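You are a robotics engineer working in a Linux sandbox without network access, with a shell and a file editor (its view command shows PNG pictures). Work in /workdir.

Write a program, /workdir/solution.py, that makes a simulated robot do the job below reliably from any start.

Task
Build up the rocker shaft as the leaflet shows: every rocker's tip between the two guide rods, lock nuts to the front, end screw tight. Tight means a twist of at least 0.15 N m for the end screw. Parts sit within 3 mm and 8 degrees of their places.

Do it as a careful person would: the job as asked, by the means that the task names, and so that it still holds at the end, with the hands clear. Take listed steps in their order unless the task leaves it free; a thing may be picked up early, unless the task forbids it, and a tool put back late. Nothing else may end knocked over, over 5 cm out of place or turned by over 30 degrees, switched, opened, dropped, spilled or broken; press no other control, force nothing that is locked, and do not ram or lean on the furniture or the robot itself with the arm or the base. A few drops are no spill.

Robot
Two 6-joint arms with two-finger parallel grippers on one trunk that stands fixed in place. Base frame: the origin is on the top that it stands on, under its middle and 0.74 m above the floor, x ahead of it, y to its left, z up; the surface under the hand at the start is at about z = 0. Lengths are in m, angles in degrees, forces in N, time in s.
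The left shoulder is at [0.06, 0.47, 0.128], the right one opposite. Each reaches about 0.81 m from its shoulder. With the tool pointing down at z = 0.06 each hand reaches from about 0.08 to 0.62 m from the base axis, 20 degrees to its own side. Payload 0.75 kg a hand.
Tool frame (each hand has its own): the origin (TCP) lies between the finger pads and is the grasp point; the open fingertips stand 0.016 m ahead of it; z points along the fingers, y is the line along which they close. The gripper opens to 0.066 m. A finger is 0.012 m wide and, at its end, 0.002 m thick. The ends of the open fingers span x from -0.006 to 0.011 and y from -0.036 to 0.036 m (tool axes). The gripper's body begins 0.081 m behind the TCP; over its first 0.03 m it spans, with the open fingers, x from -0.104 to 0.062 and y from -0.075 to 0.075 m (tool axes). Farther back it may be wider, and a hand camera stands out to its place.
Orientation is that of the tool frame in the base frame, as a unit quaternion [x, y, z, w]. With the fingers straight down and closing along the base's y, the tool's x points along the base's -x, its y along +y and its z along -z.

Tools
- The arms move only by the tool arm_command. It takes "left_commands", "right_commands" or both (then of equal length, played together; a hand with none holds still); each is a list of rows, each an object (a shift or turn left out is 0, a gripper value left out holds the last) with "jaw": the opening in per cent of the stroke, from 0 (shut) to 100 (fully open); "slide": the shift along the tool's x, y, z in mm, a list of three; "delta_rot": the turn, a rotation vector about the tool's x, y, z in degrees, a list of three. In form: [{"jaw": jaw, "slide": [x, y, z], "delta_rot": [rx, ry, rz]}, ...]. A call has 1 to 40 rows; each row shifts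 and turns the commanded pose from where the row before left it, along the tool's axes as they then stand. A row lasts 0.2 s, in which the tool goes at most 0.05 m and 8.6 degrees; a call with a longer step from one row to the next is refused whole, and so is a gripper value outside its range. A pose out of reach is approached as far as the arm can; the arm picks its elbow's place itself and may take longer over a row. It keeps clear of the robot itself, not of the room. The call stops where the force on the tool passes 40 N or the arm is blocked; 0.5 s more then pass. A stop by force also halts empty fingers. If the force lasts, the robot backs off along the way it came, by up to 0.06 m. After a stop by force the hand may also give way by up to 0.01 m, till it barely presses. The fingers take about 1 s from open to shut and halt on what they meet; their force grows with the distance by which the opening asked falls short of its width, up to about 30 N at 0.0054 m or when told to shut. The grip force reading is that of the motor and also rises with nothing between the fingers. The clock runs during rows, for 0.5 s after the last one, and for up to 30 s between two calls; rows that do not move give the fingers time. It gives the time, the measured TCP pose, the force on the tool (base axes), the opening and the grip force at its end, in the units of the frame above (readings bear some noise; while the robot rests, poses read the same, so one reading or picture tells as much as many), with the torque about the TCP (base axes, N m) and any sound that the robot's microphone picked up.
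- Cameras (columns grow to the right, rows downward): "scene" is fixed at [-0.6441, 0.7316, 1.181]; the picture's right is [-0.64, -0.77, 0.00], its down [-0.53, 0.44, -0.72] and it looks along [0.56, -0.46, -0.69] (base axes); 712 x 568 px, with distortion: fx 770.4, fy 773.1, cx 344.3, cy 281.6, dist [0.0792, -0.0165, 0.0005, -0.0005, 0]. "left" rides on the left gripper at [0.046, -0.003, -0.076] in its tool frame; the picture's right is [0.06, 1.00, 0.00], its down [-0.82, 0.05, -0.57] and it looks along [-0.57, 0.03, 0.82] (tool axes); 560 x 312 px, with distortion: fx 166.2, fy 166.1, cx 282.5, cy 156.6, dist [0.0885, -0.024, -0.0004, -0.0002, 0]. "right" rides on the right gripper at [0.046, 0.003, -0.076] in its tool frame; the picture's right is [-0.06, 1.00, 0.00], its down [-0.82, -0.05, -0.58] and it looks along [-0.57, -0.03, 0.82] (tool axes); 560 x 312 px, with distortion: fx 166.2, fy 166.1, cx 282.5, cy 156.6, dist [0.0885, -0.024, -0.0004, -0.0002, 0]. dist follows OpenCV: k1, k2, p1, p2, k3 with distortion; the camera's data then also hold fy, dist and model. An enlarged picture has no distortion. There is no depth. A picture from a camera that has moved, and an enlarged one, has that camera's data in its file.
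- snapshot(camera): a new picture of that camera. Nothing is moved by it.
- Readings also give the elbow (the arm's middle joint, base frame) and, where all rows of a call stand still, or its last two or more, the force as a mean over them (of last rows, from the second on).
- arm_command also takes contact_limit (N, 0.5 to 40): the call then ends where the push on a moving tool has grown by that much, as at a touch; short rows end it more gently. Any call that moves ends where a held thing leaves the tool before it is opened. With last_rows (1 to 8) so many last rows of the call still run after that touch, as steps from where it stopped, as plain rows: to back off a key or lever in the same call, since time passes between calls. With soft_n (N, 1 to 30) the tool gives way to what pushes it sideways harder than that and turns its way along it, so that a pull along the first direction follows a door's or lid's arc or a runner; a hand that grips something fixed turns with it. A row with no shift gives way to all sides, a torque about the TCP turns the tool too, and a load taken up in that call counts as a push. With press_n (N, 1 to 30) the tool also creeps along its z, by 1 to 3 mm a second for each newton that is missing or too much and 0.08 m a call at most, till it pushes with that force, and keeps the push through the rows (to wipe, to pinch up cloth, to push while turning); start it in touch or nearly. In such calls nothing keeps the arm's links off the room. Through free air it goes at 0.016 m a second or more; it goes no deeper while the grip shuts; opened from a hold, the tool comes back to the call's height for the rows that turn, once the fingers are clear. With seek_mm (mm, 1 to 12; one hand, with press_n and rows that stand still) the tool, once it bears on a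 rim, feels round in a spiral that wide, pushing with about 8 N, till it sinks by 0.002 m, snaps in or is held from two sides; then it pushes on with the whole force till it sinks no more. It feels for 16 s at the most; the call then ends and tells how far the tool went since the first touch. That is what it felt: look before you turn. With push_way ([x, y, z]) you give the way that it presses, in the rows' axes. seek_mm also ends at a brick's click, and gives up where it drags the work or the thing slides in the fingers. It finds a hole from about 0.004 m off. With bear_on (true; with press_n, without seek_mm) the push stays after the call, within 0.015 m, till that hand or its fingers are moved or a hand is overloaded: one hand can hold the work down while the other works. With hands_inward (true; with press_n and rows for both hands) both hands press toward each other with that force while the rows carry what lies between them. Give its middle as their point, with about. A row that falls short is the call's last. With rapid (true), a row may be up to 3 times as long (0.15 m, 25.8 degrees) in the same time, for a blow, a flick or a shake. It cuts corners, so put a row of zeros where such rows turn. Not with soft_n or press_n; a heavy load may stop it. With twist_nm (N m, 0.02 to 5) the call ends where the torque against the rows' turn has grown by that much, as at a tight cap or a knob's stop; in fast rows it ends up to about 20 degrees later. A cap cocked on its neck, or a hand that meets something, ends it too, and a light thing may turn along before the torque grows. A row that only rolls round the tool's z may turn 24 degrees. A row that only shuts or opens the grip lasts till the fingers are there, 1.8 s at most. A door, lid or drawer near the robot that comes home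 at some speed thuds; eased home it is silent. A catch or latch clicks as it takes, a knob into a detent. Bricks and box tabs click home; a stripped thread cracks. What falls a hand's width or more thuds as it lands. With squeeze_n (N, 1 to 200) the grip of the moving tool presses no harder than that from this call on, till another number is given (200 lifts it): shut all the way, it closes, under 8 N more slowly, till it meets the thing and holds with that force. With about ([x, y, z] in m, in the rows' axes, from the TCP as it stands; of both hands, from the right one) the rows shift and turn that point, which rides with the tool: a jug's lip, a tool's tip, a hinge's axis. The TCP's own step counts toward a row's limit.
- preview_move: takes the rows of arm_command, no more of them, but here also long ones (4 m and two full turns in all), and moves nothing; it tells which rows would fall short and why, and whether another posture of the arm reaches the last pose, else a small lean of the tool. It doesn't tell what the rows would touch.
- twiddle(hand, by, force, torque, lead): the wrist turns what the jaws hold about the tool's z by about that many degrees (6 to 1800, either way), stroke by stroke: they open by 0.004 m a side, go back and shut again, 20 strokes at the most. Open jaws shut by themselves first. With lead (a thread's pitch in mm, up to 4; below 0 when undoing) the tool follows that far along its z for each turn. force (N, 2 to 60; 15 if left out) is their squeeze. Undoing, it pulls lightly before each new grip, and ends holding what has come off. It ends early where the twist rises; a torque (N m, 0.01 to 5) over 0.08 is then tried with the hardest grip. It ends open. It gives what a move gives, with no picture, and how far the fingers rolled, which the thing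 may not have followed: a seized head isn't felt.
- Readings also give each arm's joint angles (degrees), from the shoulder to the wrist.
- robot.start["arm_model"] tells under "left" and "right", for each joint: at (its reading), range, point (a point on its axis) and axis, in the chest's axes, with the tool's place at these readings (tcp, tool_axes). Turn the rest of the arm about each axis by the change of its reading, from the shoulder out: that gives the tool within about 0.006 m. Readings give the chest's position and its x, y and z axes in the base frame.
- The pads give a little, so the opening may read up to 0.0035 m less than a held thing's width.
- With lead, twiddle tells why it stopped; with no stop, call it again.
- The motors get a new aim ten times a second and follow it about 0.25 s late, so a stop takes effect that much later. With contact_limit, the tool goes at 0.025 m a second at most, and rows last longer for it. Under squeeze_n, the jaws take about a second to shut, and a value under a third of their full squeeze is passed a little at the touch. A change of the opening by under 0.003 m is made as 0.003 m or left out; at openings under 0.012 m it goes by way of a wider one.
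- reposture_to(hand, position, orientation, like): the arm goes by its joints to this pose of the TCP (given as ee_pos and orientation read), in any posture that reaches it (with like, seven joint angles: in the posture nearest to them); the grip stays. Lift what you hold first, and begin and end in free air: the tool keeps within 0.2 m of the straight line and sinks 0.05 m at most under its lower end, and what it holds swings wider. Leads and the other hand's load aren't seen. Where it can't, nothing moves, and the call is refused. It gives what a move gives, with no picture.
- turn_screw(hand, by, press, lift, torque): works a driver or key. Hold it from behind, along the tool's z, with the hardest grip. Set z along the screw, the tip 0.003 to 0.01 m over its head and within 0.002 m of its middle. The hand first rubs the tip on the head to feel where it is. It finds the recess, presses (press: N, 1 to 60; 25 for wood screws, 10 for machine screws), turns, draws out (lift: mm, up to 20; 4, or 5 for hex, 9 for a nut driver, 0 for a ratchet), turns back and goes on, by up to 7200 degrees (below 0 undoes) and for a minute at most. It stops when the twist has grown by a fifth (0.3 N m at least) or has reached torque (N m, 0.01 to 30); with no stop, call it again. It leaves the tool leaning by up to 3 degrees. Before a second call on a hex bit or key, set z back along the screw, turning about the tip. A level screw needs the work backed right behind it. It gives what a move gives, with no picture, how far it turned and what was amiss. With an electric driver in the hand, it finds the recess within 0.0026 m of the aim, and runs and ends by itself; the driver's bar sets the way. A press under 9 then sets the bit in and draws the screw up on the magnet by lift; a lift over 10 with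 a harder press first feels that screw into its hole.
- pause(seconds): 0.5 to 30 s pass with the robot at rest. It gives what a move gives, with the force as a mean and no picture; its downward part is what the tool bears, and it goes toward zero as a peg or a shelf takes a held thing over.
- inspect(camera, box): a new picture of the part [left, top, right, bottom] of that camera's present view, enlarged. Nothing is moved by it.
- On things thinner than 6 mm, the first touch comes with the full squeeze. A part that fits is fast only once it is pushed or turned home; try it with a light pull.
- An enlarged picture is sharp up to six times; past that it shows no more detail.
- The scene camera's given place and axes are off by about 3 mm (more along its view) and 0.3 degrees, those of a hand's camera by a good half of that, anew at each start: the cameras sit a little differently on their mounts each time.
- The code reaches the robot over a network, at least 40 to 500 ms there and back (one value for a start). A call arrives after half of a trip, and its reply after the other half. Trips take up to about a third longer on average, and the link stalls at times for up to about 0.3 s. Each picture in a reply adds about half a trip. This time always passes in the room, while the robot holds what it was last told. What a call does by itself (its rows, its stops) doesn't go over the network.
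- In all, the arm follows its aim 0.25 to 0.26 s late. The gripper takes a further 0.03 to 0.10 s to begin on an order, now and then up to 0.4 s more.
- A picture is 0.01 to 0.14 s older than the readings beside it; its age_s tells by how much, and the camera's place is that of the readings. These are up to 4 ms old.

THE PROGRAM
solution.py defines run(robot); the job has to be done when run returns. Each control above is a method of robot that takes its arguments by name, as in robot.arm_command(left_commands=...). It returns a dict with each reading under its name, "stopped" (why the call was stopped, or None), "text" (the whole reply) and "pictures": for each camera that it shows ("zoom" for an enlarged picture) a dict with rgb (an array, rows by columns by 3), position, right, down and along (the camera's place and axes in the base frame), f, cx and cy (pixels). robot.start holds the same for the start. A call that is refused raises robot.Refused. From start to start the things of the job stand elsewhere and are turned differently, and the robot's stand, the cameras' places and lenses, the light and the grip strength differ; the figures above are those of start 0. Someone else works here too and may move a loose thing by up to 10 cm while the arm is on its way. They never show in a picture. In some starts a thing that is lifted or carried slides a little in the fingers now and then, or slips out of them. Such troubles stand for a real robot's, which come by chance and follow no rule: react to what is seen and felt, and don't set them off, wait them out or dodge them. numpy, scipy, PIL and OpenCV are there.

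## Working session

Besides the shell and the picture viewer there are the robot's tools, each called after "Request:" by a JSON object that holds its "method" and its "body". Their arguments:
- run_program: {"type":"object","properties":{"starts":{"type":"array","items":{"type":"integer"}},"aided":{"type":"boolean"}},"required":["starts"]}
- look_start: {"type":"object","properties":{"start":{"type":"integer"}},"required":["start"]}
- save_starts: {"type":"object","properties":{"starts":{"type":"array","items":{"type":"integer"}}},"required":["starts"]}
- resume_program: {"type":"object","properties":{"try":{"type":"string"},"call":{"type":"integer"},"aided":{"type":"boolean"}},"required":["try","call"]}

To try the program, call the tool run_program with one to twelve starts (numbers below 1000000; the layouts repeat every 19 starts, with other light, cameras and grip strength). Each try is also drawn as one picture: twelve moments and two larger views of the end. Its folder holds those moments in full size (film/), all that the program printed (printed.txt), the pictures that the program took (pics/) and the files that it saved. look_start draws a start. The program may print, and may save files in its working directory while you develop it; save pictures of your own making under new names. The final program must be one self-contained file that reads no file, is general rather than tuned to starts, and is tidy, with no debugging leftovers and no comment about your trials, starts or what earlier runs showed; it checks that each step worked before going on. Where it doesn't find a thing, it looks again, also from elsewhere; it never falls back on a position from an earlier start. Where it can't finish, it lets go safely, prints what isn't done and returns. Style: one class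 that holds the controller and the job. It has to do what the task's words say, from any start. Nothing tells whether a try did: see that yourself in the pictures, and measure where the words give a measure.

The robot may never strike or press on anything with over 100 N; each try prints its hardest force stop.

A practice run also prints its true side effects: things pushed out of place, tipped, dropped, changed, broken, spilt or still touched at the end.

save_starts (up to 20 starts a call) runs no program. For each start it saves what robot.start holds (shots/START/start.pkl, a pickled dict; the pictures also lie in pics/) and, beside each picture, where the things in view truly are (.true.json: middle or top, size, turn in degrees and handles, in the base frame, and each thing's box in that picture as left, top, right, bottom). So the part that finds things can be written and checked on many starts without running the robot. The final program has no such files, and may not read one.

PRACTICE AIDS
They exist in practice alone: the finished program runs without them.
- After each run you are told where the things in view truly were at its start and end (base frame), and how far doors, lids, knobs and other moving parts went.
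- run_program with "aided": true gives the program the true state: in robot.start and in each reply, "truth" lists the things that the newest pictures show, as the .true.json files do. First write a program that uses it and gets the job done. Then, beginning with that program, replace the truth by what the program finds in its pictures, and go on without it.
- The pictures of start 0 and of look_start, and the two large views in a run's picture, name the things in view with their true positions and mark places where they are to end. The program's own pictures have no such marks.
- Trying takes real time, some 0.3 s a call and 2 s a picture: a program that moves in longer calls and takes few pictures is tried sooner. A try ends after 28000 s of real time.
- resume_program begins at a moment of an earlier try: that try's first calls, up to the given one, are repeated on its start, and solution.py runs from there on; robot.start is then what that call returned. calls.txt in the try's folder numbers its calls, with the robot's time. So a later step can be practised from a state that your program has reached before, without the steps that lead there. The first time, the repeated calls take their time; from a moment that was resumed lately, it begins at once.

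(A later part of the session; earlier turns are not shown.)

```bash
cd /workdir; cat dev/src/a_head.py
```

```text
"""Builds up the rocker shaft on its jig.

Lengths are in mm and angles in degrees, in the base frame unless a name says otherwise.
The arms' readings are several degrees off, so a Kalman filter keeps each arm's calibration
together with the poses of the jig and the parts, and corrects all of them from the edges
seen in every hand picture.
"""
from itertools import combinations, islice, product
from types import SimpleNamespace as Record

import cv2
import numpy as np
from scipy.linalg import block_diag
from scipy.spatial import ConvexHull
from scipy.spatial.transform import Rotation

# The leaflet's order, from the foot of the shaft upward.
ORDER = ['collar', 'exhaust', 'pedestal', 'intake', 'sleeve', 'intake', 'pedestal', 'exhaust',
         'sleeve', 'exhaust', 'pedestal', 'intake', 'collar', 'cap']
ROCKERS = ('exhaust', 'intake')
ROUND = ('collar', 'sleeve', 'cap', 'screw')
UP = np.array([0., 0., 1.])
TABLE = np.array([[-200., -520.], [600., 520.]])            # where things are looked for
ON_TABLE = [10, 10, 0.05, 0.02, 0.02, 15]                   # doubt about a thing that stands there
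IN_HAND = [2, 1, 2, 2, 4, 2]                                # and about one just taken, in tool axes
SLIP = [0.15, 0.05, 0.15, 0.5, 0.8, 0.3]                    # how far it may move there unseen
PLAIN_MATCH, SURE_MATCH = 0.55, 0.66                        # scores to know a thing again, and anew
TILES = [(188, 100, 378, 206), (110, 5, 300, 111), (265, 5, 455, 111)]  # what the open fingers leave free

# Arm: a shoulder, an elbow and a spherical wrist. SIDE is the sign of a shoulder's y.
SIDE = {'left': 1, 'right': -1}
OTHER = {'left': 'right', 'right': 'left'}
SHOULDER = np.array([60., 470., 128.])
UPPER_ARM, ARM_KINK = np.hypot(300, 60), np.degrees(np.arctan2(60, 300))
FOREARM, WRIST_TO_TCP = 300., 199.74
TOOL_AXES = np.array([[0., 0, 1], [0, 1, 0], [-1, 0, 0]])
JOINT_MIN = np.array([-58., -100, 28, -170, 8, -172])
JOINT_MAX = np.array([75.5, 66, 172, 170, 123, 172])
SAG = np.array([0, 0.13, 0.115, 0.45, 0.38, 0])             # how far a joint gives to its load
PLAY = np.array([0.3, 0.07, 0.2, 0.12, 0.15, 0.25])         # friction's dead band, each way
PLAY_BY_LOAD = np.array([0, 0.075, 0.07, 0, 0, 0])
STEP_SCATTER = np.array([0.08, 0.08, 0.1, 0.2, 0.18, 0.2])  # of a joint's step, from stick-slip
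STROKE = 66.
LIGHT_GRIP = 5.                                             # N; lets a part find its own way
STROKE_ANGLE = 160.                                         # of one twirl of the screw
HOVER = 40.                                                 # how high a hand waits over a place
SQUARELY = np.array([1, 1, 0.6, 1, 1, 0.5])                 # weights of a pose's error in mm and degrees
CENTRED = np.array([1, 1, 0.3, 0.5, 0.5, 0.3])
FINGERTIP = np.array([2.6, 0., 16.3])                       # middle of the tips, tool axes

# An arm's calibration, and how little is known of it at first.
OFFSET, BASE, MOUNT_TURN, MOUNT_SHIFT, WOBBLE = (slice(0, 6), slice(6, 9), slice(9, 12),
                                                 slice(12, 15), slice(15, 21))
WOBBLE_SIGMA = np.array([0.05, 0.07, 0.07, 0.15, 0.15, 0.15])
ARM_SIGMA = np.r_[1, 1, 1, 2.5, 2.5, 2.5, [7] * 3, [0.25] * 3, [1.2] * 3, WOBBLE_SIGMA]


def turn(axis, angle):
    """Rotation about the x, y or z axis (0, 1, 2)."""
    c, s = np.cos(np.radians(angle)), np.sin(np.radians(angle))
    i, j = (axis + 1) % 3, (axis + 2) % 3
    matrix = np.eye(3)
    matrix[i, i], matrix[i, j], matrix[j, i], matrix[j, j] = c, -s, s, c
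    return matrix


def from_rotvec(vector):
    return cv2.Rodrigues(np.radians(vector))[0]


def to_rotvec(matrix):
    return Rotation.from_matrix(matrix).as_rotvec(degrees=True)


def yaw_of(matrix):
    return np.degrees(np.arctan2(matrix[1, 0], matrix[0, 0]))


def wrap(angle):
    return (angle + 180) % 360 - 180


def leaning(heading, lean, side_lean=0.):
    """Tool axes with the fingers down and toward a heading; lean > 0 has the camera on top."""
    return turn(2, heading + 180) @ turn(0, side_lean) @ turn(1, 180 + lean)


def aim_at(p, R, point=FINGERTIP, weights=SQUARELY):
    """A pose for the tool, with the point of the tool that matters and how its errors count."""
    return Record(p=p, R=R, point=point, weights=weights)


def forward(hand, q):
    """TCP, tool axes and elbow of the nominal arm."""
    sign = -SIDE[hand]
    swing = turn(2, sign * q[0])
    elbow = SHOULDER * [1, -sign, 1] + (swing @ turn(1, q[1] + ARM_KINK))[:, 2] * UPPER_ARM
    forearm = swing @ turn(1, q[1] + q[2] - 90)
    wrist = forearm @ turn(0, sign * q[3]) @ turn(1, q[4]) @ turn(0, sign * q[5])
    return elbow + forearm[:, 0] * FOREARM + wrist[:, 0] * WRIST_TO_TCP, wrist @ TOOL_AXES, elbow


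def inverse(hand, p, R):
    """Joint angles of the nominal arm, or None beyond its reach."""
    sign = -SIDE[hand]
    wrist = p - R[:, 2] * WRIST_TO_TCP - SHOULDER * [1, -sign, 1]
    out, span = np.hypot(*wrist[:2]), np.linalg.norm(wrist)
    if not 60 < span < UPPER_ARM + FOREARM:
        return None
    shoulder = np.arccos((UPPER_ARM ** 2 + span ** 2 - FOREARM ** 2) / (2 * UPPER_ARM * span))
    elbow = np.arccos((UPPER_ARM ** 2 + FOREARM ** 2 - span ** 2) / (2 * UPPER_ARM * FOREARM))
    swing = np.degrees(np.arctan2(wrist[1], wrist[0]))
    q2 = np.degrees(np.arctan2(out, wrist[2]) - shoulder) - ARM_KINK
    q3 = 180 - np.degrees(elbow) + ARM_KINK
    M = (turn(2, swing) @ turn(1, q2 + q3 - 90)).T @ R @ TOOL_AXES.T
    q4, q5, q6 = np.degrees([np.arctan2(M[1, 0], -M[2, 0]), np.arccos(np.clip(M[0, 0], -1, 1)),
                             np.arctan2(M[0, 1], M[0, 2])])
    return np.array([sign * swing, q2, q3, sign * q4, q5, sign * q6])


def gravity_load(hand, q):
    """The weight's torque on each joint, in a unit that SAG and PLAY_BY_LOAD go by."""
    def energy(angles):
        p, R, elbow = forward(hand, angles)
        return 0.8 * elbow[2] + 1.6 * p[2] - (0.6 * WRIST_TO_TCP + 100) * R[2, 2]

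    return (np.array([energy(q + step) for step in 0.01 * np.eye(6)]) - energy(q)) / np.radians(1)


# Shapes, made of convex solids.

def circle(radius, x=0., y=0., corners=24):
    angles = np.arange(corners) * 2 * np.pi / corners
    return np.c_[np.cos(angles), np.sin(angles)] * radius * (1 + 3.3 / corners ** 2) + [x, y]


def polygon(width, corners, first=0.):
    """A regular outline, so wide across its flats, with its first corner at that angle."""
    angles = np.radians(first + np.arange(corners) * 360 / corners)
    return np.c_[np.cos(angles), np.sin(angles)] * width / 2 / np.cos(np.pi / corners)


def rectangle(x0, x1, y0, y1):
    return np.array([(x0, y0), (x1, y0), (x1, y1), (x0, y1)], float)


def mirrored(half):
    return np.array(half + [(x, -y) for x, y in half[::-1]], float)


def level(outline, z):
    return np.c_[outline, np.full(len(outline), float(z))]


def hull(*layers, bore=0., plain=True):
    """The solid round these points; plain: its outline shows plainly in pictures."""
    points = np.concatenate(layers).astype(float)
    mesh = ConvexHull(points)
    pairs = np.array([(face, other) for face, others in enumerate(mesh.neighbors) for other in others
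                      if face < other and mesh.equations[face, :3] @ mesh.equations[other, :3] < 0.99999])
    ends = points[[np.intersect1d(*mesh.simplices[pair]) for pair in pairs]]
    low, high = points.min(0), points.max(0)
    return Record(corners=points[mesh.vertices], planes=np.unique(mesh.equations.round(6), axis=0),
                  ends=ends, faces=mesh.equations[pairs], middle=points.mean(0), low=low, high=high,
                  size=np.linalg.norm(points - points.mean(0), axis=1).max(), bore=bore, plain=plain)


def prism(outline, bottom, top, **options):
    return hull(level(outline, bottom), level(outline, top), **options)


def shape(height, solids, rims=(), fine_rims=()):
    """rims are (radius, z) of circles about the z axis; the fine ones show only from close by."""
    return Record(height=height, solids=solids, rims=list(rims), fine_rims=list(fine_rims))


def bored(outline, height, *extras):
    return shape(height, [prism(outline, 0.3, height - 0.3, bore=BORE), *extras], [(BORE, height - CHAMFER)],
                 [(BORE + CHAMFER, height), (BORE, CHAMFER)])


BORE, CHAMFER = 9.15, 1.4
SHAFT_TOP, SEAT = 257.6, 36.
CAP_SEAT, CAP_TOP = 253.6, 264.6
SCREW_HEAD, SCREW_LENGTH, SCREW_PITCH = 8., 18., 1.25
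SCREW_IN_BLOCK, KEY_IN_BLOCK = np.array([0., -70., 36.]), np.array([0., 0., 6.])
HANDLE = np.array([0., 0., 76.])                            # the middle of the key's T-handle
ROCKER = bored(mirrored([(44.5, 2), (40, 6), (3.6, 15.25), (-3, 15.25), (-28.5, 7.6), (-33.2, 3)]), 16,
               prism(rectangle(-29, -20, -17, 15), 3, 13, plain=False))
SHAPES = {
    'exhaust': ROCKER,
    'intake': ROCKER,
    'pedestal': bored(mirrored([(28, 19), (4, 19), (-9.3, 11.1), (-12.6, 7.25), (-14.3, 2.5)])[:, ::-1], 20),
    'sleeve': bored(circle(12.9), 20),
    'collar': bored(circle(13.95), 10),
    'cap': shape(11, [prism(circle(13.95), 0.5, 10.5, bore=4.3)], [(4.3, 10.2)]),
    'screw': shape(SCREW_HEAD, [prism(circle(6.5), 0, 7.6), prism(circle(4), -17.4, 0)]),
    'key': shape(84, [prism(polygon(6, 6), 0, 55), hull(level(circle(4.5), 55), level(circle(6.3), 68)),
                      hull(*[np.roll(level(polygon(width, 8, 22.5), x), 1, 1) + HANDLE
                             for width, x in ((9, -32), (16, -27.5), (16, 27.5), (9, 32))])]),
    # The block's origin lies under the key's hole.
    'block': shape(36, [prism(rectangle(-30, 30, -95, 25), 0, 35.5)], [], [(4.75, 36)]),
    'leaflet': shape(265, [hull(level(rectangle(-210, 210, -97, 97), 0), level(rectangle(-210, 210, 35, 40), 265))]),
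    # The jig's x points from the shaft to the fence; the rods stand at -y.
    'jig': shape(SHAFT_TOP, [
        hull(level(circle(9), SEAT), level(circle(9), SHAFT_TOP - 1.5), level(circle(7.5), SHAFT_TOP), bore=4.),
        prism(rectangle(-54, 54, -68.9, 68.9), 0, 10),
        prism(rectangle(-20, 29, -20, 20), 10, SEAT, plain=False),
        hull(level(rectangle(29.2, 37.2, -20, 20), 10), level(rectangle(29.2, 37.2, -20, 20), 230.5),
             level(rectangle(33, 37.2, -20, 20), 237.5)),
        *[hull(level(circle(2.9, x, -35.9, 12), 10), level(circle(2.9, x, -35.9, 12), 237.5), [(x, -35.9, 240.5)])
          for x in (-13.5, 13.5)],
        *[prism(circle(4.6, x, y, 12), 10, 14) for x in (-44.3, 44.3) for y in (-59.4, 59.4)]],
        [(4., SHAFT_TOP - 0.8)], [(7.5, SHAFT_TOP)]),
    'trunk': shape(700, [prism(circle(52), 0, 72), prism(rectangle(-45, 40, -40, 40), 72, 135),
                         hull(level(circle(30), 100), level(circle(30, -160), 560)),
                         *[prism(circle(105, 60, y, 8), 0, 30) for y in (-470, 470)],
                         *[prism(circle(70, 60, y, 8), 30, 130) for y in (-470, 470)]]),
}
# Ways to grip a part: the point between the fingertips, the hand's heading, the width, a cost.
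ROCKER_GRIPS = [((0.3, 0, 8), ahead + skew, width, cost) for ahead in (0, 180) for sign in (1, -1)
                for skew, width, cost in ((0, 30.5, 0), (15 * sign, 31, 2), (30 * sign, 34, 6), (45 * sign, 41, 12))
                if skew or sign > 0]
GRIPS = {
    'exhaust': ROCKER_GRIPS,
    'intake': ROCKER_GRIPS,
    'key': [(HANDLE - 4 * UP, heading, 16, 0) for heading in (0, 180)],
    'pedestal': [((0, 6.8, 10), heading, 42.5, 0) for heading in (0, 180)]
                + [((0, 14, 10), heading, 38, 1) for heading in (90, 270)],
    **{kind: [((0, 0, z), heading, width, 0) for heading in range(0, 360, 15)]
       for kind, z, width in (('collar', 5.5, 28), ('cap', 6, 28), ('sleeve', 10, 26), ('screw', 4.5, 13))},
}
THREADING_LEANS = (30, 36, 24, 18, 41)                      # the camera then looks down the bore
ALL_LEANS = THREADING_LEANS + (10, 0, -15, -30, -40, -46, -51)
# The finger on the tool's +y side when the jaws are shut, and the boxes that hold the rest of a hand.
FINGER = hull([(-2.6, 0, 16.5), (7.8, 0, 16.5), (-2.6, 1.6, 16.5), (7.8, 1.6, 16.5),
               (-27, 7, -56), (28, 5, -50), (-27, 24, -56), (29, 24, -48),
               (-20, 7, -81), (20, 7, -81), (-20, 26, -81), (20, 26, -81)])
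PALM = [((-32, 35), (-75, 75), (-111, -81)), ((35, 62), (-16, 16), (-111, -81)),
        ((-104, -45), (-30, 30), (-125, -92)), ((-75, -32), (-30, 30), (-150, -81))]
SHAPES['finger'] = shape(0, [FINGER])
SHAPES['palm'] = shape(0, [*(prism(rectangle(*x, *y), *z) for x, y, z in PALM), prism(circle(45, corners=8), -240, -111)])


def along_segments(ends, lengths, spacing):
    """Points spread evenly over line segments, and the segment that each lies on."""
    total = np.cumsum(lengths)
    count = max(8, int(total[-1] / spacing))
    places = (np.arange(count) + 0.5) * total[-1] / count
    index = np.searchsorted(total, places)
    back = (total[index] - places) / lengths[index]
    return ends[index, 1] + back[:, None] * (ends[index, 0] - ends[index, 1]), index


def wire(solid, spacing):
    """Points along a solid's edges."""
    lengths = np.linalg.norm(solid.ends[:, 1] - solid.ends[:, 0], axis=1)
    return np.r_[solid.corners, along_segments(solid.ends, lengths, spacing)[0]]


def box_points(x, y, z):
    return np.array(list(product(*(np.linspace(a, b, int((b - a) / 14) + 2) for a, b in (x, y, z)))))


FINGER_POINTS = wire(FINGER, 9)
PALM_POINTS = np.concatenate([box_points(*box) for box in PALM])


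def shape_edges(form, eye, spacing, fine):
    """Points, tangents and loop numbers of the edges that a shape shows to an eye.

    spacing is an angle in radians. Seen from the eye, a tangent has the material on its left.
    """
    points, tangents = [], []
    for solid in form.solids:
        facing = solid.faces @ np.r_[eye, 1] > 0
        ends = solid.ends[facing[:, 0] != facing[:, 1]]
        if solid.plain and len(ends):
            rays = (ends - eye) / np.linalg.norm(ends - eye, axis=2, keepdims=True)
            sweep = np.cross(rays[:, 0], rays[:, 1])
            sides = (ends[:, 1] - ends[:, 0]) * np.sign(sweep @ (eye - solid.middle))[:, None]
            spots, index = along_segments(ends, np.linalg.norm(sweep, axis=1) + 1e-9, spacing)
            points.append(spots)
            tangents.append(sides[index] / (np.linalg.norm(sides[index], axis=1, keepdims=True) + 1e-9))
    for radius, z in form.rims + (form.fine_rims if fine else []):
        ring = circle(1, corners=max(12, int(2 * np.pi * radius / spacing / np.linalg.norm(eye - z * UP))))
        ring /= ring[0, 0]
        points.append(level(ring * radius, z))
        tangents.append(level(ring[:, ::-1] * [1, -1], 0))
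    loops = np.repeat(np.arange(len(points)), [len(loop) for loop in points])
    return np.concatenate(points), np.concatenate(tangents), loops


def blocks_view(solid, eye, points, margin):
    """Which points lie behind a solid grown by the margin, all in the solid's frame."""
    rays = points - eye
    toward = solid.middle - eye
    if (np.linalg.norm(np.cross(rays, toward), axis=1) / np.linalg.norm(rays, axis=1)).min() > solid.size + margin:
        return np.zeros(len(points), bool)
    rate = rays @ solid.planes[:, :3].T
    cross = (margin - solid.planes @ np.r_[eye, 1]) / np.where(np.abs(rate) < 1e-9, 1e-9, rate)
    enter = np.where(rate < 0, cross, 0).max(1)
    hidden = enter < np.where(rate >= 0, cross, 1).min(1, initial=1)
    if solid.bore:
        ends = (solid.high[2] - 1.2, solid.low[2] + 1.2)
        shares = [np.clip((z - eye[2]) / np.where(rays[:, 2] == 0, 1e-9, rays[:, 2]), 0, 1) for z in ends]
        radii = [np.linalg.norm(eye[:2] + rays[:, :2] * share[:, None], axis=1) for share in shares]
        hidden &= np.maximum(*radii) > solid.bore - margin
    return hidden


# Pictures.

def sample(image, pixels):
    pixels = pixels.astype(np.float32)
    flat = pixels.reshape(-1, pixels.shape[-2], 2)
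    values = cv2.remap(image, flat[..., 0], flat[..., 1], cv2.INTER_LINEAR, borderMode=cv2.BORDER_REPLICATE)
    return values.reshape(pixels.shape[:-1] + image.shape[2:])


def colour_of(rgb, background):
    """Lightness, redness and yellowness against the background, as logarithms."""
    red, green, blue = np.moveaxis(np.log((rgb + 4) / (background + 4)), -1, 0)
    return (red + green + blue) / 3, red - green, green - blue


def edge_field(image, blur):
    """The structure tensor of a picture, in a form from which edge_strength reads."""
    smooth = cv2.GaussianBlur(image, (0, 0), blur)
    gx, gy = (cv2.Sobel(smooth, cv2.CV_32F, *order, scale=blur / 8) for order in ((1, 0), (0, 1)))
    return np.dstack([(gx * gx - gy * gy).sum(2), 2 * (gx * gy).sum(2)])


def edge_strength(field, pixels, normals):
    """0 to 1: how plainly an edge with that normal runs through each pixel."""
    tensor = sample(field, pixels)
    nx, ny = normals[..., 0], normals[..., 1]
    across = np.maximum(tensor[..., 0] * (nx * nx - ny * ny) + tensor[..., 1] * 2 * nx * ny, 0)
    return across / (across + 0.3 ** 2)


def measure_edges(image, pixels, normals, reach):
    """Offset along each normal to the plainest edge near by, and that edge's weight."""
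    offsets = np.arange(-reach - 1.5, reach + 1.6, 0.5)
    line = pixels[:, None] + offsets[:, None] * normals[:, None]
    along = normals[:, None, ::-1] * [1.2, -1.2]
    profile = sum(sample(image, line + k * along) for k in (-1, 0, 1)) / 3
    slope, offsets = np.linalg.norm(profile[:, 4:] - profile[:, :-4], axis=2), offsets[2:-2]
    peak = (slope[:, 1:-1] >= slope[:, :-2]) & (slope[:, 1:-1] >= slope[:, 2:])
    best = np.argmax(peak * slope[:, 1:-1] * np.exp(-(offsets[1:-1] / reach) ** 2), 1) + 1
    rows = np.arange(len(best))
    before, at, after = (slope[rows, best + k] for k in (-1, 0, 1))
    fraction = np.clip(0.5 * (before - after) / np.minimum(before - 2 * at + after, -1e-6), -1, 1)
    return offsets[best] + 0.5 * fraction, peak[rows, best - 1] * at ** 2 / (at ** 2 + 0.5 ** 2)
```

```bash
cd /workdir; cat dev/src/b_est.py
```

```text
class ShaftBuilder:
    """The controller and the job."""

    class Failed(Exception):
        """A step that could not be done."""

    def __init__(self, robot):
        self.robot = robot
        self.reply = robot.start
        self.covariance = np.zeros((0, 0))
        self.bodies = [self.new_body('trunk', (0, 0, 0))]
        self.jig = None
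        self.stack = []
        self.arms = {hand: self.new_arm(hand) for hand in SIDE}

    # What is known: the arms' calibration and the bodies' poses.

    def new_state(self, sigmas):
        first = len(self.covariance)
        self.covariance = block_diag(self.covariance, np.diag(np.square(sigmas)))
        return np.arange(first, len(self.covariance))

    def new_arm(self, hand):
        p, R = self.read_pose(hand)
        position, axes = self.read_camera(self.robot.start['pictures'][hand])
        q = inverse(hand, p, R)
        return Record(hand=hand, cal=np.zeros(len(ARM_SIGMA)), state=self.new_state(ARM_SIGMA),
                      mount=(R.T @ (position - p), R.T @ axes), lens=self.robot.start['pictures'][hand],
                      command=None, aimed=None, last_seen=q, lag=np.zeros(6), play=np.zeros(6), jaw=STROKE)

    def read_pose(self, hand):
        return (np.array(self.reply[hand + '_ee_pos']) * 1000,
                Rotation.from_quat(self.reply[hand + '_orientation']).as_matrix())

    @staticmethod
    def read_camera(picture):
        axes = np.array([picture['right'], picture['down'], picture['along']]).T
        return np.array(picture['position']) * 1000, Rotation.from_matrix(axes).as_matrix()

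    def joints(self, hand):
        """The joint readings, in the finer form that the reading of the pose gives."""
        if hand not in self.reply:
            q = inverse(hand, *self.read_pose(hand))
            read = np.delete(self.reply[hand + '_joint angles'], 2)
            self.reply[hand] = q if q is not None and np.abs(q - read).max() < 1 else read
        return self.reply[hand]

    def opening(self, hand):
        return self.reply[hand + '_gripper_width'] * 1000

    def tool(self, hand, q=None, cal=None):
        """Where the tool truly is at these joint readings."""
        q = self.joints(hand) if q is None else q
        cal = self.arms[hand].cal if cal is None else cal
        p, R, _ = forward(hand, q + cal[OFFSET] + cal[WOBBLE])
        return p + cal[BASE], R

    def camera(self, hand, q=None, cal=None):
        cal = self.arms[hand].cal if cal is None else cal
        p, R = self.tool(hand, q, cal)
        position, axes = self.arms[hand].mount
        return p + R @ (position + cal[MOUNT_SHIFT]), R @ from_rotvec(cal[MOUNT_TURN]) @ axes

    def reach(self, hand, p, R, spare=0.):
        """Joint readings that truly put the tool there, or None if the arm can't."""
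        cal = self.arms[hand].cal
        q = inverse(hand, p - cal[BASE], R)
        if q is None:
            return None
        q = wrap(q - cal[OFFSET] - cal[WOBBLE])
        return q if (q > JOINT_MIN + spare).all() and (q < JOINT_MAX - spare).all() else None

    def pose(self, body):
        """A body's pose is kept in the base frame, or in the frame of the tool that holds it."""
        if body.hand is None:
            return body.p, body.R
        p, R = self.tool(body.hand)
        return p + R @ body.p, R @ body.R

    @staticmethod
    def new_body(kind, p, yaw=0.):
        return Record(kind=kind, form=SHAPES[kind], p=np.array(p, float), R=turn(2, yaw),
                      hand=None, state=None, mounted=False)

    def limbs(self, hand):
        """A hand as bodies that stand in the way: two fingers, then the palm."""
        fingers = [Record(form=SHAPES['finger'], p=np.array([0, sign * self.opening(hand) / 2, 0]),
                          R=np.diag([1., sign, 1.]), hand=hand) for sign in (1, -1)]
        return fingers + [Record(form=SHAPES['palm'], p=np.zeros(3), R=np.eye(3), hand=hand)]

    def doubt(self, body, sigmas, axes=np.eye(3)):
        """Forgets how well a body was known; sigmas are shifts and turns about the given axes."""
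        if body.state is None:
            body.state = self.new_state(np.zeros(6))
        self.covariance[body.state] = self.covariance[:, body.state] = 0
        frame = block_diag(axes, axes)
        self.covariance[np.ix_(body.state, body.state)] = frame @ np.diag(np.square(sigmas)) @ frame.T

    def keep(self, body, shift=20.):
        """Takes a body that stands on the table into the model."""
        self.doubt(body, [shift, shift] + ON_TABLE[2:])
        self.bodies.append(body)

    def correct(self, change):
        for arm in self.arms.values():
            arm.cal += change[arm.state]
        for body in self.bodies:
            if body.state is not None:
                body.p = body.p + change[body.state[:3]]
                body.R = from_rotvec(change[body.state[3:]]) @ body.R

    def remember(self):
        return (self.covariance.copy(), [(arm, arm.cal.copy()) for arm in self.arms.values()],
                [(body, body.p, body.R) for body in self.bodies])

    def go_back_to(self, memory):
        covariance, arms, bodies = memory
        self.covariance, self.bodies = covariance.copy(), [body for body, _, _ in bodies]
        for arm, cal in arms:
            arm.cal = cal.copy()
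        for body, p, R in bodies:
            body.p, body.R = p, R

    def forget(self, body):
        self.bodies = [other for other in self.bodies if other is not body]

    def loose(self, *kinds):
        """The parts that lie on the table, all or of the given kinds."""
        return [body for body in self.bodies
                if body.kind in (kinds or ORDER) and body.hand is None and not body.mounted]

    def age_wobble(self, arm, q):
        """The part of the error that belongs to one posture fades as the arm leaves it."""
        travel = np.linalg.norm(q - arm.last_seen)
        if travel > 0.3:
            kept, state = 0.95 * np.exp(-travel / 25), arm.state[WOBBLE]
            arm.cal[WOBBLE] *= kept
            self.covariance[state] *= kept
            self.covariance[:, state] *= kept
            self.covariance[state, state] += (1 - kept ** 2) * WOBBLE_SIGMA ** 2
            arm.last_seen = q

    def twists(self, frame, hand):
        """How the tool's or the camera's frame moves with each number of the arm's calibration."""
        arm = self.arms[hand]
        p, R = frame(hand)
        result = np.zeros((6, len(self.covariance)))
        for k, step in zip(arm.state, np.eye(len(arm.cal)) * 1e-3):
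            moved, turned = frame(hand, cal=arm.cal + step)
            spin = (turned @ R.T)[[2, 0, 1], [1, 2, 0]] / 1e-3
            result[:, k] = np.r_[(moved - p) / 1e-3 - np.cross(spin, p), spin]
        return result

    def body_twists(self, body):
        """How a body moves with each number of the model."""
        motion, axes = np.zeros((6, len(self.covariance))), np.eye(3)
        if body.hand:
            motion, axes = self.twists(self.tool, body.hand), self.tool(body.hand)[1]
        if body.state is not None:
            p, spins = self.pose(body)[0], np.radians(axes)
            motion[:, body.state] += np.block([[axes, np.cross(p, spins.T).T], [np.zeros((3, 3)), spins]])
        return motion

    def allow_slip(self, body):
        """A held body may have shifted a little, and swung about the fingertips."""
        slip = np.eye(6)
        slip[:3, 3:] = np.radians(np.cross(np.eye(3), body.p - FINGERTIP).T)
        self.covariance[np.ix_(body.state, body.state)] += slip * np.square(SLIP) @ slip.T

    def touches(self, body, point, seat, height):
        """Corrects the model by a touch: this point of a held body is as high as the seat's top."""
        motion = self.body_twists(body) - self.body_twists(seat)
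        rate = motion[2] + np.cross(motion[3:].T, point)[:, 2]
        spread = self.covariance @ rate
        gain = spread / (rate @ spread + 0.2 ** 2)
        self.correct(gain * (height - point[2]))
        self.covariance -= np.outer(gain, spread)

    # Seeing.

    def photograph(self, hand, box):
        picture = self.robot.inspect(camera=hand, box=[int(round(v)) for v in box])['pictures']['zoom']
        return self.new_view(hand, picture)

    def look_at(self, hand, point, radius):
        """An enlarged picture of what lies within the radius of a point."""
        lens = self.arms[hand].lens
        eye, axes = self.camera(hand)
        local = (point - eye) @ axes
        local[2] = max(local[2], 0.3 * np.linalg.norm(local))
        matrix = np.array([[lens['f'], 0, lens['cx']], [0, lens.get('fy', lens['f']), lens['cy']], [0, 0, 1]])
        middle = cv2.projectPoints(local[None], np.zeros(3), np.zeros(3), matrix, np.array(lens['dist']))[0].ravel()
        size = np.array(lens['rgb'].shape[1::-1])
        half = size * np.clip(lens['f'] * radius * np.linalg.norm(local) / local[2] ** 2 / size[1], 1 / 12, 1 / 2)
        middle = np.clip(middle, half, size - half)
        return self.photograph(hand, np.r_[middle - half, middle + half])

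    def new_view(self, hand, picture):
        for arm in self.arms.values():
            self.age_wobble(arm, self.joints(arm.hand))
        rgb = picture['rgb'].astype(np.float32)
        image = np.sqrt(rgb + 8) * 11 / np.sqrt(np.clip(np.median(rgb), 70, 200) + 8)
        return Record(hand=hand, limbs=self.limbs(hand)[:2] + self.limbs(OTHER[hand]), rgb=rgb, image=image, fields={},
                      smooth=cv2.GaussianBlur(image, (0, 0), 0.9), focal=picture['f'],
                      centre=np.array([picture['cx'], picture['cy']]), size=np.array(rgb.shape[1::-1]))

    def project(self, view, points):
        eye, axes = self.camera(view.hand)
        local = (points - eye) @ axes
        return view.centre + view.focal * local[..., :2] / np.maximum(local[..., 2:], 1)

    def on_level(self, view, pixels, z):
        """The points at height z that these pixels show."""
        eye, axes = self.camera(view.hand)
        flat = (np.array(pixels, float) - view.centre) / view.focal
        rays = np.concatenate([flat, np.ones_like(flat[..., :1])], -1) @ axes.T
        return eye + rays * (z - eye[2]) / np.minimum(rays[..., 2:], -0.2)

    def behind(self, view, points, body, margin):
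        p, R = self.pose(body)
        local = (np.vstack([self.camera(view.hand)[0], points]) - p) @ R
        return np.any([blocks_view(solid, local[0], local[1:], margin) for solid in body.form.solids], 0)

    def behind_hands(self, view, points, margin=1.5):
        return np.any([self.behind(view, points, limb, margin) for limb in view.limbs], 0)

    def visible(self, view, points, owner=None):
        pixels = self.project(view, points)
        seen = ((pixels > 3) & (pixels < view.size - 4)).all(1)
        if not seen.any():
            return seen
        seen &= ~self.behind_hands(view, points)
        for body in self.bodies:
            if body is not owner and not (owner and body.kind == owner.kind == 'jig'):
                seen &= ~self.behind(view, points, body, 0.2)
        return seen & ~self.behind(view, points, owner, -0.45) if owner else seen

    def edges(self, view, body, fine=False, spacing=5., heights=(-np.inf, np.inf)):
        """The edges that a body should show in a picture, about spacing pixels apart."""
        p, R = self.pose(body)
        eye, axes = self.camera(view.hand)
        pixel = max((p + R[:, 2] * min(body.form.height, heights[1]) - eye) @ axes[:, 2], 20) / view.focal
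        points, tangents, loops = shape_edges(body.form, (eye - p) @ R, spacing / view.focal, fine and pixel < 0.24)
        wanted = (points[:, 2] > heights[0]) & (points[:, 2] < heights[1])
        seen = wanted & self.visible(view, p + points @ R.T, body)
        local, points, tangents = points[seen], p + points[seen] @ R.T, tangents[seen] @ R.T
        pixels = self.project(view, points)
        normals = (self.project(view, points + 0.01 * tangents) - pixels)[:, ::-1] * [-1, 1]
        normals /= np.linalg.norm(normals, axis=1, keepdims=True) + 1e-12
        return Record(local=local, points=points, pixels=pixels, normals=normals, loops=loops[seen],
                      share=seen.sum() / max(wanted.sum(), 1), pixel=pixel)

    def match(self, view, edges, radius, angles=(0,), scales=(1,)):
        """Slides edges over the picture, up to radius pixels; gives the best score and place."""
        if len(edges.pixels) < 8:
            return 0., edges.pixels
        blur = int(np.clip(round(0.55 / edges.pixel), 1, 4))
        if blur not in view.fields:
            view.fields[blur] = edge_field(view.image, blur)
        steps = np.arange(-(radius // blur), radius // blur + 1) * blur * 1.
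        shifts = np.stack(np.meshgrid(steps, steps), -1).reshape(-1, 1, 2)
        shifts = shifts[np.linalg.norm(shifts[:, 0], axis=1) <= radius + 0.5]
        middle, best = edges.pixels.mean(0), (-1., None)
        for angle, scale in product(angles, scales):
            spin = turn(2, angle)[:2, :2].T
            pixels = middle + (edges.pixels - middle) @ spin * scale
            scores = np.concatenate([edge_strength(view.fields[blur], pixels + some, edges.normals @ spin).mean(1)
                                     for some in np.array_split(shifts, len(shifts) // 8000 + 1)])
            if scores.max() > best[0]:
                best = scores.max(), pixels + shifts[scores.argmax(), 0]
        return best

    def fit(self, view, bodies, matched=(), reach=4.):
        """Corrects the whole model from the edges of these bodies (iterated Kalman update).

        matched: (body, edges, pixels) that match gave; the fit sets out from those.
        """
        size = len(self.covariance)
        change = np.zeros(size)
        for stage in [None] * (3 if matched else 0) + [reach, reach, reach * 0.6, 2., 1.5, 1.5]:
            camera_twists = self.twists(self.camera, view.hand)
            information, pull = np.zeros((size, size)), np.zeros(size)
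            for body, edges, offsets, weights in self.observe(view, bodies, matched, stage):
                normal, gradient = self.edge_equations(view, edges, offsets, weights)
                motion = self.body_twists(body) - camera_twists
                information += motion.T @ normal @ motion
                pull += motion.T @ (gradient + normal @ motion @ change)
            gain = self.covariance @ np.linalg.inv(np.eye(size) + information @ self.covariance)
            self.correct(gain @ pull - change)
            change = gain @ pull
        self.covariance = (gain + gain.T) / 2

    def observe(self, view, bodies, matched, reach):
        if reach is None:
            for body, edges, pixels in matched:
                p, R = self.pose(body)
                edges.points = p + edges.local @ R.T
                offsets = ((pixels - self.project(view, edges.points)) * edges.normals).sum(1)
                yield body, edges, offsets, np.ones(len(offsets))
            return
        for body in bodies:
            edges = self.edges(view, body, fine=reach <= 2)
            if len(edges.points) >= 8:
                offsets, weights = measure_edges(view.smooth, edges.pixels, edges.normals, max(reach, 1.5))
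                yield body, edges, offsets, weights / (1 + (offsets / (0.5 * reach)) ** 2)

    def edge_equations(self, view, edges, offsets, weights):
        """Normal equations for a body's twist, allowing for a small bias in each loop of edges."""
        eye, axes = self.camera(view.hand)
        local = (edges.points - eye) @ axes
        depthwise = -(edges.normals * local[:, :2]).sum(1) / local[:, 2]
        rate = view.focal / local[:, 2:] * np.c_[edges.normals, depthwise] @ axes.T
        loops = edges.loops[:, None] == np.unique(edges.loops)
        biases = np.c_[loops, loops * edges.normals[:, :1], loops * edges.normals[:, 1:]]
        sigmas = np.repeat([0.4 + 0.12 / edges.pixel, 0.25 + 0.03 / edges.pixel], [loops.shape[1], 2 * loops.shape[1]])
        design = np.c_[rate, np.cross(edges.points, rate), biases]
        normal, gradient = design.T * weights @ design, design.T @ (weights * offsets)
        share = normal[:6, 6:] @ np.linalg.inv(normal[6:, 6:] + np.diag(sigmas ** -2.))
        return normal[:6, :6] - share @ normal[6:, :6], gradient[:6] - share @ gradient[6:]

    def agreement(self, view, body):
        """The share of a body's edges that are found where the model has them."""
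        edges = self.edges(view, body)
        if len(edges.points) < 8:
            return 0.
        slack = 1 + 0.35 / edges.pixel
        offsets, weights = measure_edges(view.smooth, edges.pixels, edges.normals, 2 * slack)
        return np.mean((np.abs(offsets) < slack) & (weights > 0.2))
```

```bash
cd /workdir; cat dev/src/c_find.py
```

```text
    # Finding things.

    def track(self, view, bodies=None):
        """Finds known bodies again and corrects the model; gives those found and those gone."""
        camera_twists = self.twists(self.camera, view.hand)
        matched, gone = [], []
        for body in self.loose() + [self.jig] if bodies is None else bodies:
            edges = self.edges(view, body)
            if edges.share < (0.6 if bodies is None and not body.mounted else 0.02) or len(edges.points) < 15:
                continue
            if body.hand:
                self.allow_slip(body)
            motion = self.body_twists(body) - camera_twists
            shift = motion[:3] + np.cross(motion[3:].T, edges.points.mean(0)).T
            sigma = np.sqrt(np.linalg.eigvalsh(shift @ self.covariance @ shift.T)[-1])
            angles = (0,) if body.kind in ROUND + ('jig', 'key') else (0, -4, 4, -8, 8)
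            score, pixels = self.match(view, edges, min(1.5 + 3 * sigma, 20) / edges.pixel, angles)
            if not body.mounted and score < 0.8:
                shifted = self.match(view, edges, min(8 + 3 * sigma, 20) / edges.pixel, angles)
                if shifted[0] > max(score + 0.1, PLAIN_MATCH):
                    score, pixels = shifted
                    self.doubt(body, IN_HAND if body.hand else ON_TABLE)
            if score < PLAIN_MATCH:
                gone.append(body)
            else:
                matched.append((body, edges, pixels))
        found = [body for body, _, _ in matched]
        if found:
            self.fit(view, found, matched)
        return found, gone

    def round_spots(self, view):
        """Pixels with a rim or a ring of a part's size round them, on the table."""
        corners = self.on_level(view, view.size * [[0, 0], [1, 0], [0, 1], [1, 1]], 14)[:, :2]
        low, high = np.maximum(corners.min(0), TABLE[0]), np.minimum(corners.max(0), TABLE[1])
        if (high - low < 40).any():
            return []
        x, y = np.meshgrid(np.arange(low[0], high[0]), np.arange(low[1], high[1]))
        pixels = self.project(view, np.dstack([x, y, np.full(x.shape, 14.)]))
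        field = edge_field(sample(view.smooth, pixels), 1)
        cells = np.dstack([x, y]) - low
        score = np.max([np.mean([edge_strength(field, cells + radius * normal, normal)
                                 for normal in circle(1, corners=16)], 0) for radius in (9.7, 13.5)], 0)
        score *= ((pixels > 8) & (pixels < view.size - 8)).all(2)
        peaks = (score == cv2.dilate(score, np.ones((21, 21)))) & (score > 0.5)
        return pixels[peaks][np.argsort(-score[peaks])[:20]]

    def kinds_by_colour(self, view, pixel):
        """What the part round this pixel can be, by the colour of its top."""
        def ring(radius):
            return sample(view.rgb, self.project(view, level(circle(radius), 0) + self.on_level(view, pixel, 14)))

        table = np.median(np.r_[ring(32), ring(42)], 0)
        light, red, yellow = colour_of(np.median(ring(11.8), 0), table)
        if red > 0.3 and red > yellow + 0.15:
            return ['exhaust']
        if yellow > 0.33:
            return ['intake'] if np.mean(colour_of(ring(24), table)[2] > 0.3) > 0.06 else ['collar']
        if light < -0.3:
            return ['sleeve']
        return ['pedestal', 'cap'] if red + yellow > 0.07 else []

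    def best_pose(self, view, kind, pixel):
        """The best match for a part of this kind with the middle of its top near the pixel."""
        best = Record(score=0.)
        place = self.on_level(view, pixel, SHAPES[kind].height) * [1, 1, 0]
        for yaw in (0,) if kind in ROUND else range(0, 360, 12):
            body = self.new_body(kind, place, yaw)
            edges = self.edges(view, body, spacing=max(4, view.focal / np.linalg.norm(place - self.camera(view.hand)[0]) * 3))
            if edges.share > 0.65:
                score, pixels = self.match(view, edges, 6 / edges.pixel, (0,) if kind in ROUND else (-4, 0, 4))
                if score > best.score:
                    best = Record(score=score, body=body, edges=edges, pixels=pixels)
        return best

    def detect(self, view):
        """Takes the parts that are new in this picture into the model."""
        for pixel in self.round_spots(view):
            spot = self.on_level(view, pixel, 14)
            if not self.visible(view, spot[None] + 8 * UP)[0] or self.distance(spot[None], self.bodies)[0] < 7:
                continue
            options = [self.best_pose(view, kind, pixel) for kind in self.kinds_by_colour(view, pixel)]
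            best = max(options, key=lambda option: option.score, default=Record(score=0.))
            if best.score > SURE_MATCH:
                self.keep(best.body)
                self.fit(view, [best.body], [(best.body, best.edges, best.pixels)])

    def update(self, view):
        """Brings the model up to date with a picture of the table."""
        found, gone = self.track(view)
        for body in gone:
            if not body.mounted:
                self.forget(body)
        self.detect(view)
        return found

    def find_shaft_top(self, view):
        """A stand-in for the jig with its shaft's top where the picture has it, or None."""
        eye, _ = self.camera(view.hand)
        pixel = (eye[2] - SHAFT_TOP) / view.focal
        normals = np.r_[circle(1), circle(1, corners=16)]
        rings = Record(pixels=view.size / 2 + np.r_[circle(9), circle(4, corners=16)] / pixel, normals=normals, pixel=pixel)
        score, pixels = self.match(view, rings, view.size[0] / 2, scales=np.geomspace(0.8, 1.3, 9))
        scale = pixels.std(0).mean() / rings.pixels.std(0).mean()
        top = eye + (self.on_level(view, pixels.mean(0), SHAFT_TOP) - eye) / scale
        return self.new_body('jig', top - SHAFT_TOP * UP) if score > SURE_MATCH else None

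    def fit_jig(self, view, stand_in):
        """Matches the jig's head and its foot apart, since the camera's tilt is not known yet."""
        def match(jig, heights, radius):
            edges = self.edges(view, stand_in, heights=heights)
            return jig, edges, self.match(view, edges, radius / edges.pixel, range(-6, 7, 3), (0.96, 1, 1.04))[1]

        yaws = [yaw_of(self.jig.R)] if self.jig else [a + b for a in (0, 15, -15, 30, -30, 45) for b in (0, 180, 90, 270)]
        for yaw in yaws:
            memory, stand_in.R = self.remember(), turn(2, yaw)
            jig = self.jig or self.new_body('jig', stand_in.p * [1, 1, 0], yaw)
            if jig is not self.jig:
                self.keep(jig, 30)
            self.fit(view, [jig], [match(jig, (215, 300), 2), match(jig, (-1, 15), 50)], reach=6)
            if self.agreement(view, jig) > 0.75:
                self.jig, jig.mounted = jig, True
                return True
            self.go_back_to(memory)
        return False

    def find_jig(self, hand):
        """Looks straight down on the shaft, which also gives the arm its first calibration."""
        spots = [(x, y, 0) for y in (15, -60, 90) for x in (220, 160, 285)]
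        for spot in ([self.jig.p] * 2 if self.jig else []) + spots:
            for radius in (240, 135):
                q = self.pose_above(hand, np.array(spot, float) + 420 * UP)
                if q is None:
                    break
                self.travel(hand, q)
                view = self.look_at(hand, np.array(spot, float), radius)
                stand_in = self.find_shaft_top(view)
                if stand_in is None:
                    break
                spot = stand_in.p
            else:
                if self.fit_jig(view, stand_in):
                    return
        raise self.Failed('the jig was not found')

    def pose_above(self, hand, eye):
        """Joint readings with the camera at the eye, looking down between the fingers."""
        for swing, lean in sorted(product(range(0, 50, 5), (33, 28, 38)), key=lambda way: way[0] + abs(way[1] - 33)):
            R = leaning(-SIDE[hand] * (90 + swing), lean)
            q = self.reach(hand, eye - R @ self.arms[hand].mount[0], R, 1)
            if q is not None:
                return q
        return None

    def colour_maps(self, view):
        """The colours of a wide picture against the table's, and where the fingers leave it free."""
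        x, y = np.meshgrid(np.arange(0, view.size[0], 3.), np.arange(0, view.size[1], 3.))
        pixels = np.dstack([x, y])
        points = self.on_level(view, pixels, 0)
        free = ~self.behind_hands(view, points.reshape(-1, 3), 3).reshape(x.shape) & (y < 0.6 * view.size[1])
        rgb = sample(view.rgb, pixels)
        on_table = free & (np.abs(points[..., :2] - [200, 0]) < [250, 350]).all(2)
        return *colour_of(rgb, np.median(rgb[on_table], 0)), free, points

    def fit_to_masks(self, kind, views, masks, place):
        """The pose in which a body covers the most of what the masks reward."""
        cameras = [self.camera(view.hand) for view in views]

        def cover(pose):
            corners = SHAPES[kind].solids[0].corners @ turn(2, pose[2]).T + [pose[0], pose[1], 0]
            total = 0.
            for view, mask, (eye, axes) in zip(views, masks, cameras):
                local = (corners - eye) @ axes
                pixels = (view.centre + view.focal * local[:, :2] / np.maximum(local[:, 2:], 10)) / 3
                outline = cv2.convexHull(np.round(pixels * 16).astype(np.int32))
                total += mask[cv2.fillConvexPoly(np.zeros(mask.shape, np.uint8), outline, 1, shift=4) > 0].sum()
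            return total

        def climb(pose):
            score = cover(pose)
            for step in (32, 16, 8, 4, 2, 1):
                while True:
                    moves = [pose + step * np.array(move) * [1, 1, 0.3] for move in product((-1, 0, 1), repeat=3)]
                    scores = [cover(move) for move in moves]
                    if max(scores) <= score:
                        break
                    score, pose = max(scores), moves[int(np.argmax(scores))]
            return score, pose

        _, pose = max((climb(np.r_[place[:2], yaw]) for yaw in range(0, 360, 45)), key=lambda result: result[0])
        return self.new_body(kind, (pose[0], pose[1], 0), pose[2])

    def find_furnishings(self, views):
        """Finds the leaflet's stand and the block with the screw and the key, in wide pictures."""
        paper, wood, handle = [], [], []
        for view in views:
            light, red, yellow, free, points = self.colour_maps(view)
            near = free & ((points[..., :2] > TABLE[0]) & (points[..., :2] < TABLE[1])).all(2)
            bare = np.abs(red) + np.abs(yellow) < 0.1
            white = (light > 0.25) & (red + yellow > 0.1) & (yellow < 0.3)
            paper.append((free * (white - 2. * (bare & near)), near & white, points))
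            brown = (light > 0) & (red > 0.15) & (red < 0.5) & (yellow > 0.25) & (yellow < 0.6)
            wood.append((near * (1. * brown - bare), near & brown, points))
            green = near & (red < -0.3)
            eye = self.camera(view.hand)[0]
            handle.extend(points[green] + (eye - points[green]) * 84 / eye[2])
        for kind, maps, width in (('leaflet', paper, 7), ('block', wood, 5)):
            blobs = [points[cv2.erode(mask.astype(np.uint8), np.ones((width, width))) > 0] for _, mask, points in maps]
            blob = max(blobs, key=len)
            if len(blob):
                body = self.fit_to_masks(kind, views, [reward for reward, _, _ in maps], np.median(blob, 0))
                if kind == 'block' and handle and (np.median(handle, 0) - body.p) @ body.R[:, 1] < 0:
                    body.R = body.R @ turn(2, 180)
                self.bodies = [other for other in self.bodies if other.kind != kind] + [body]

    def missing(self):
        wanted = ORDER[len(self.stack):]
        return [kind for kind in set(wanted) if len(self.loose(kind)) < wanted.count(kind)]

    def survey(self, x=220.):
        """Both hands look the table over from high up, each from its own side."""
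        wide = []
        for hand in SIDE:
            for y in (80, 220, 360):
                q = self.reach(hand, np.array([x, SIDE[hand] * y, 330]), leaning(-SIDE[hand] * 90, 22))
                if q is None:
                    continue
                self.travel(hand, q, STROKE)
                for box in TILES:
                    self.update(self.photograph(hand, box))
                wide.append(self.photograph(hand, (0, 0, 560, 312)))
        self.find_furnishings(wide)
```

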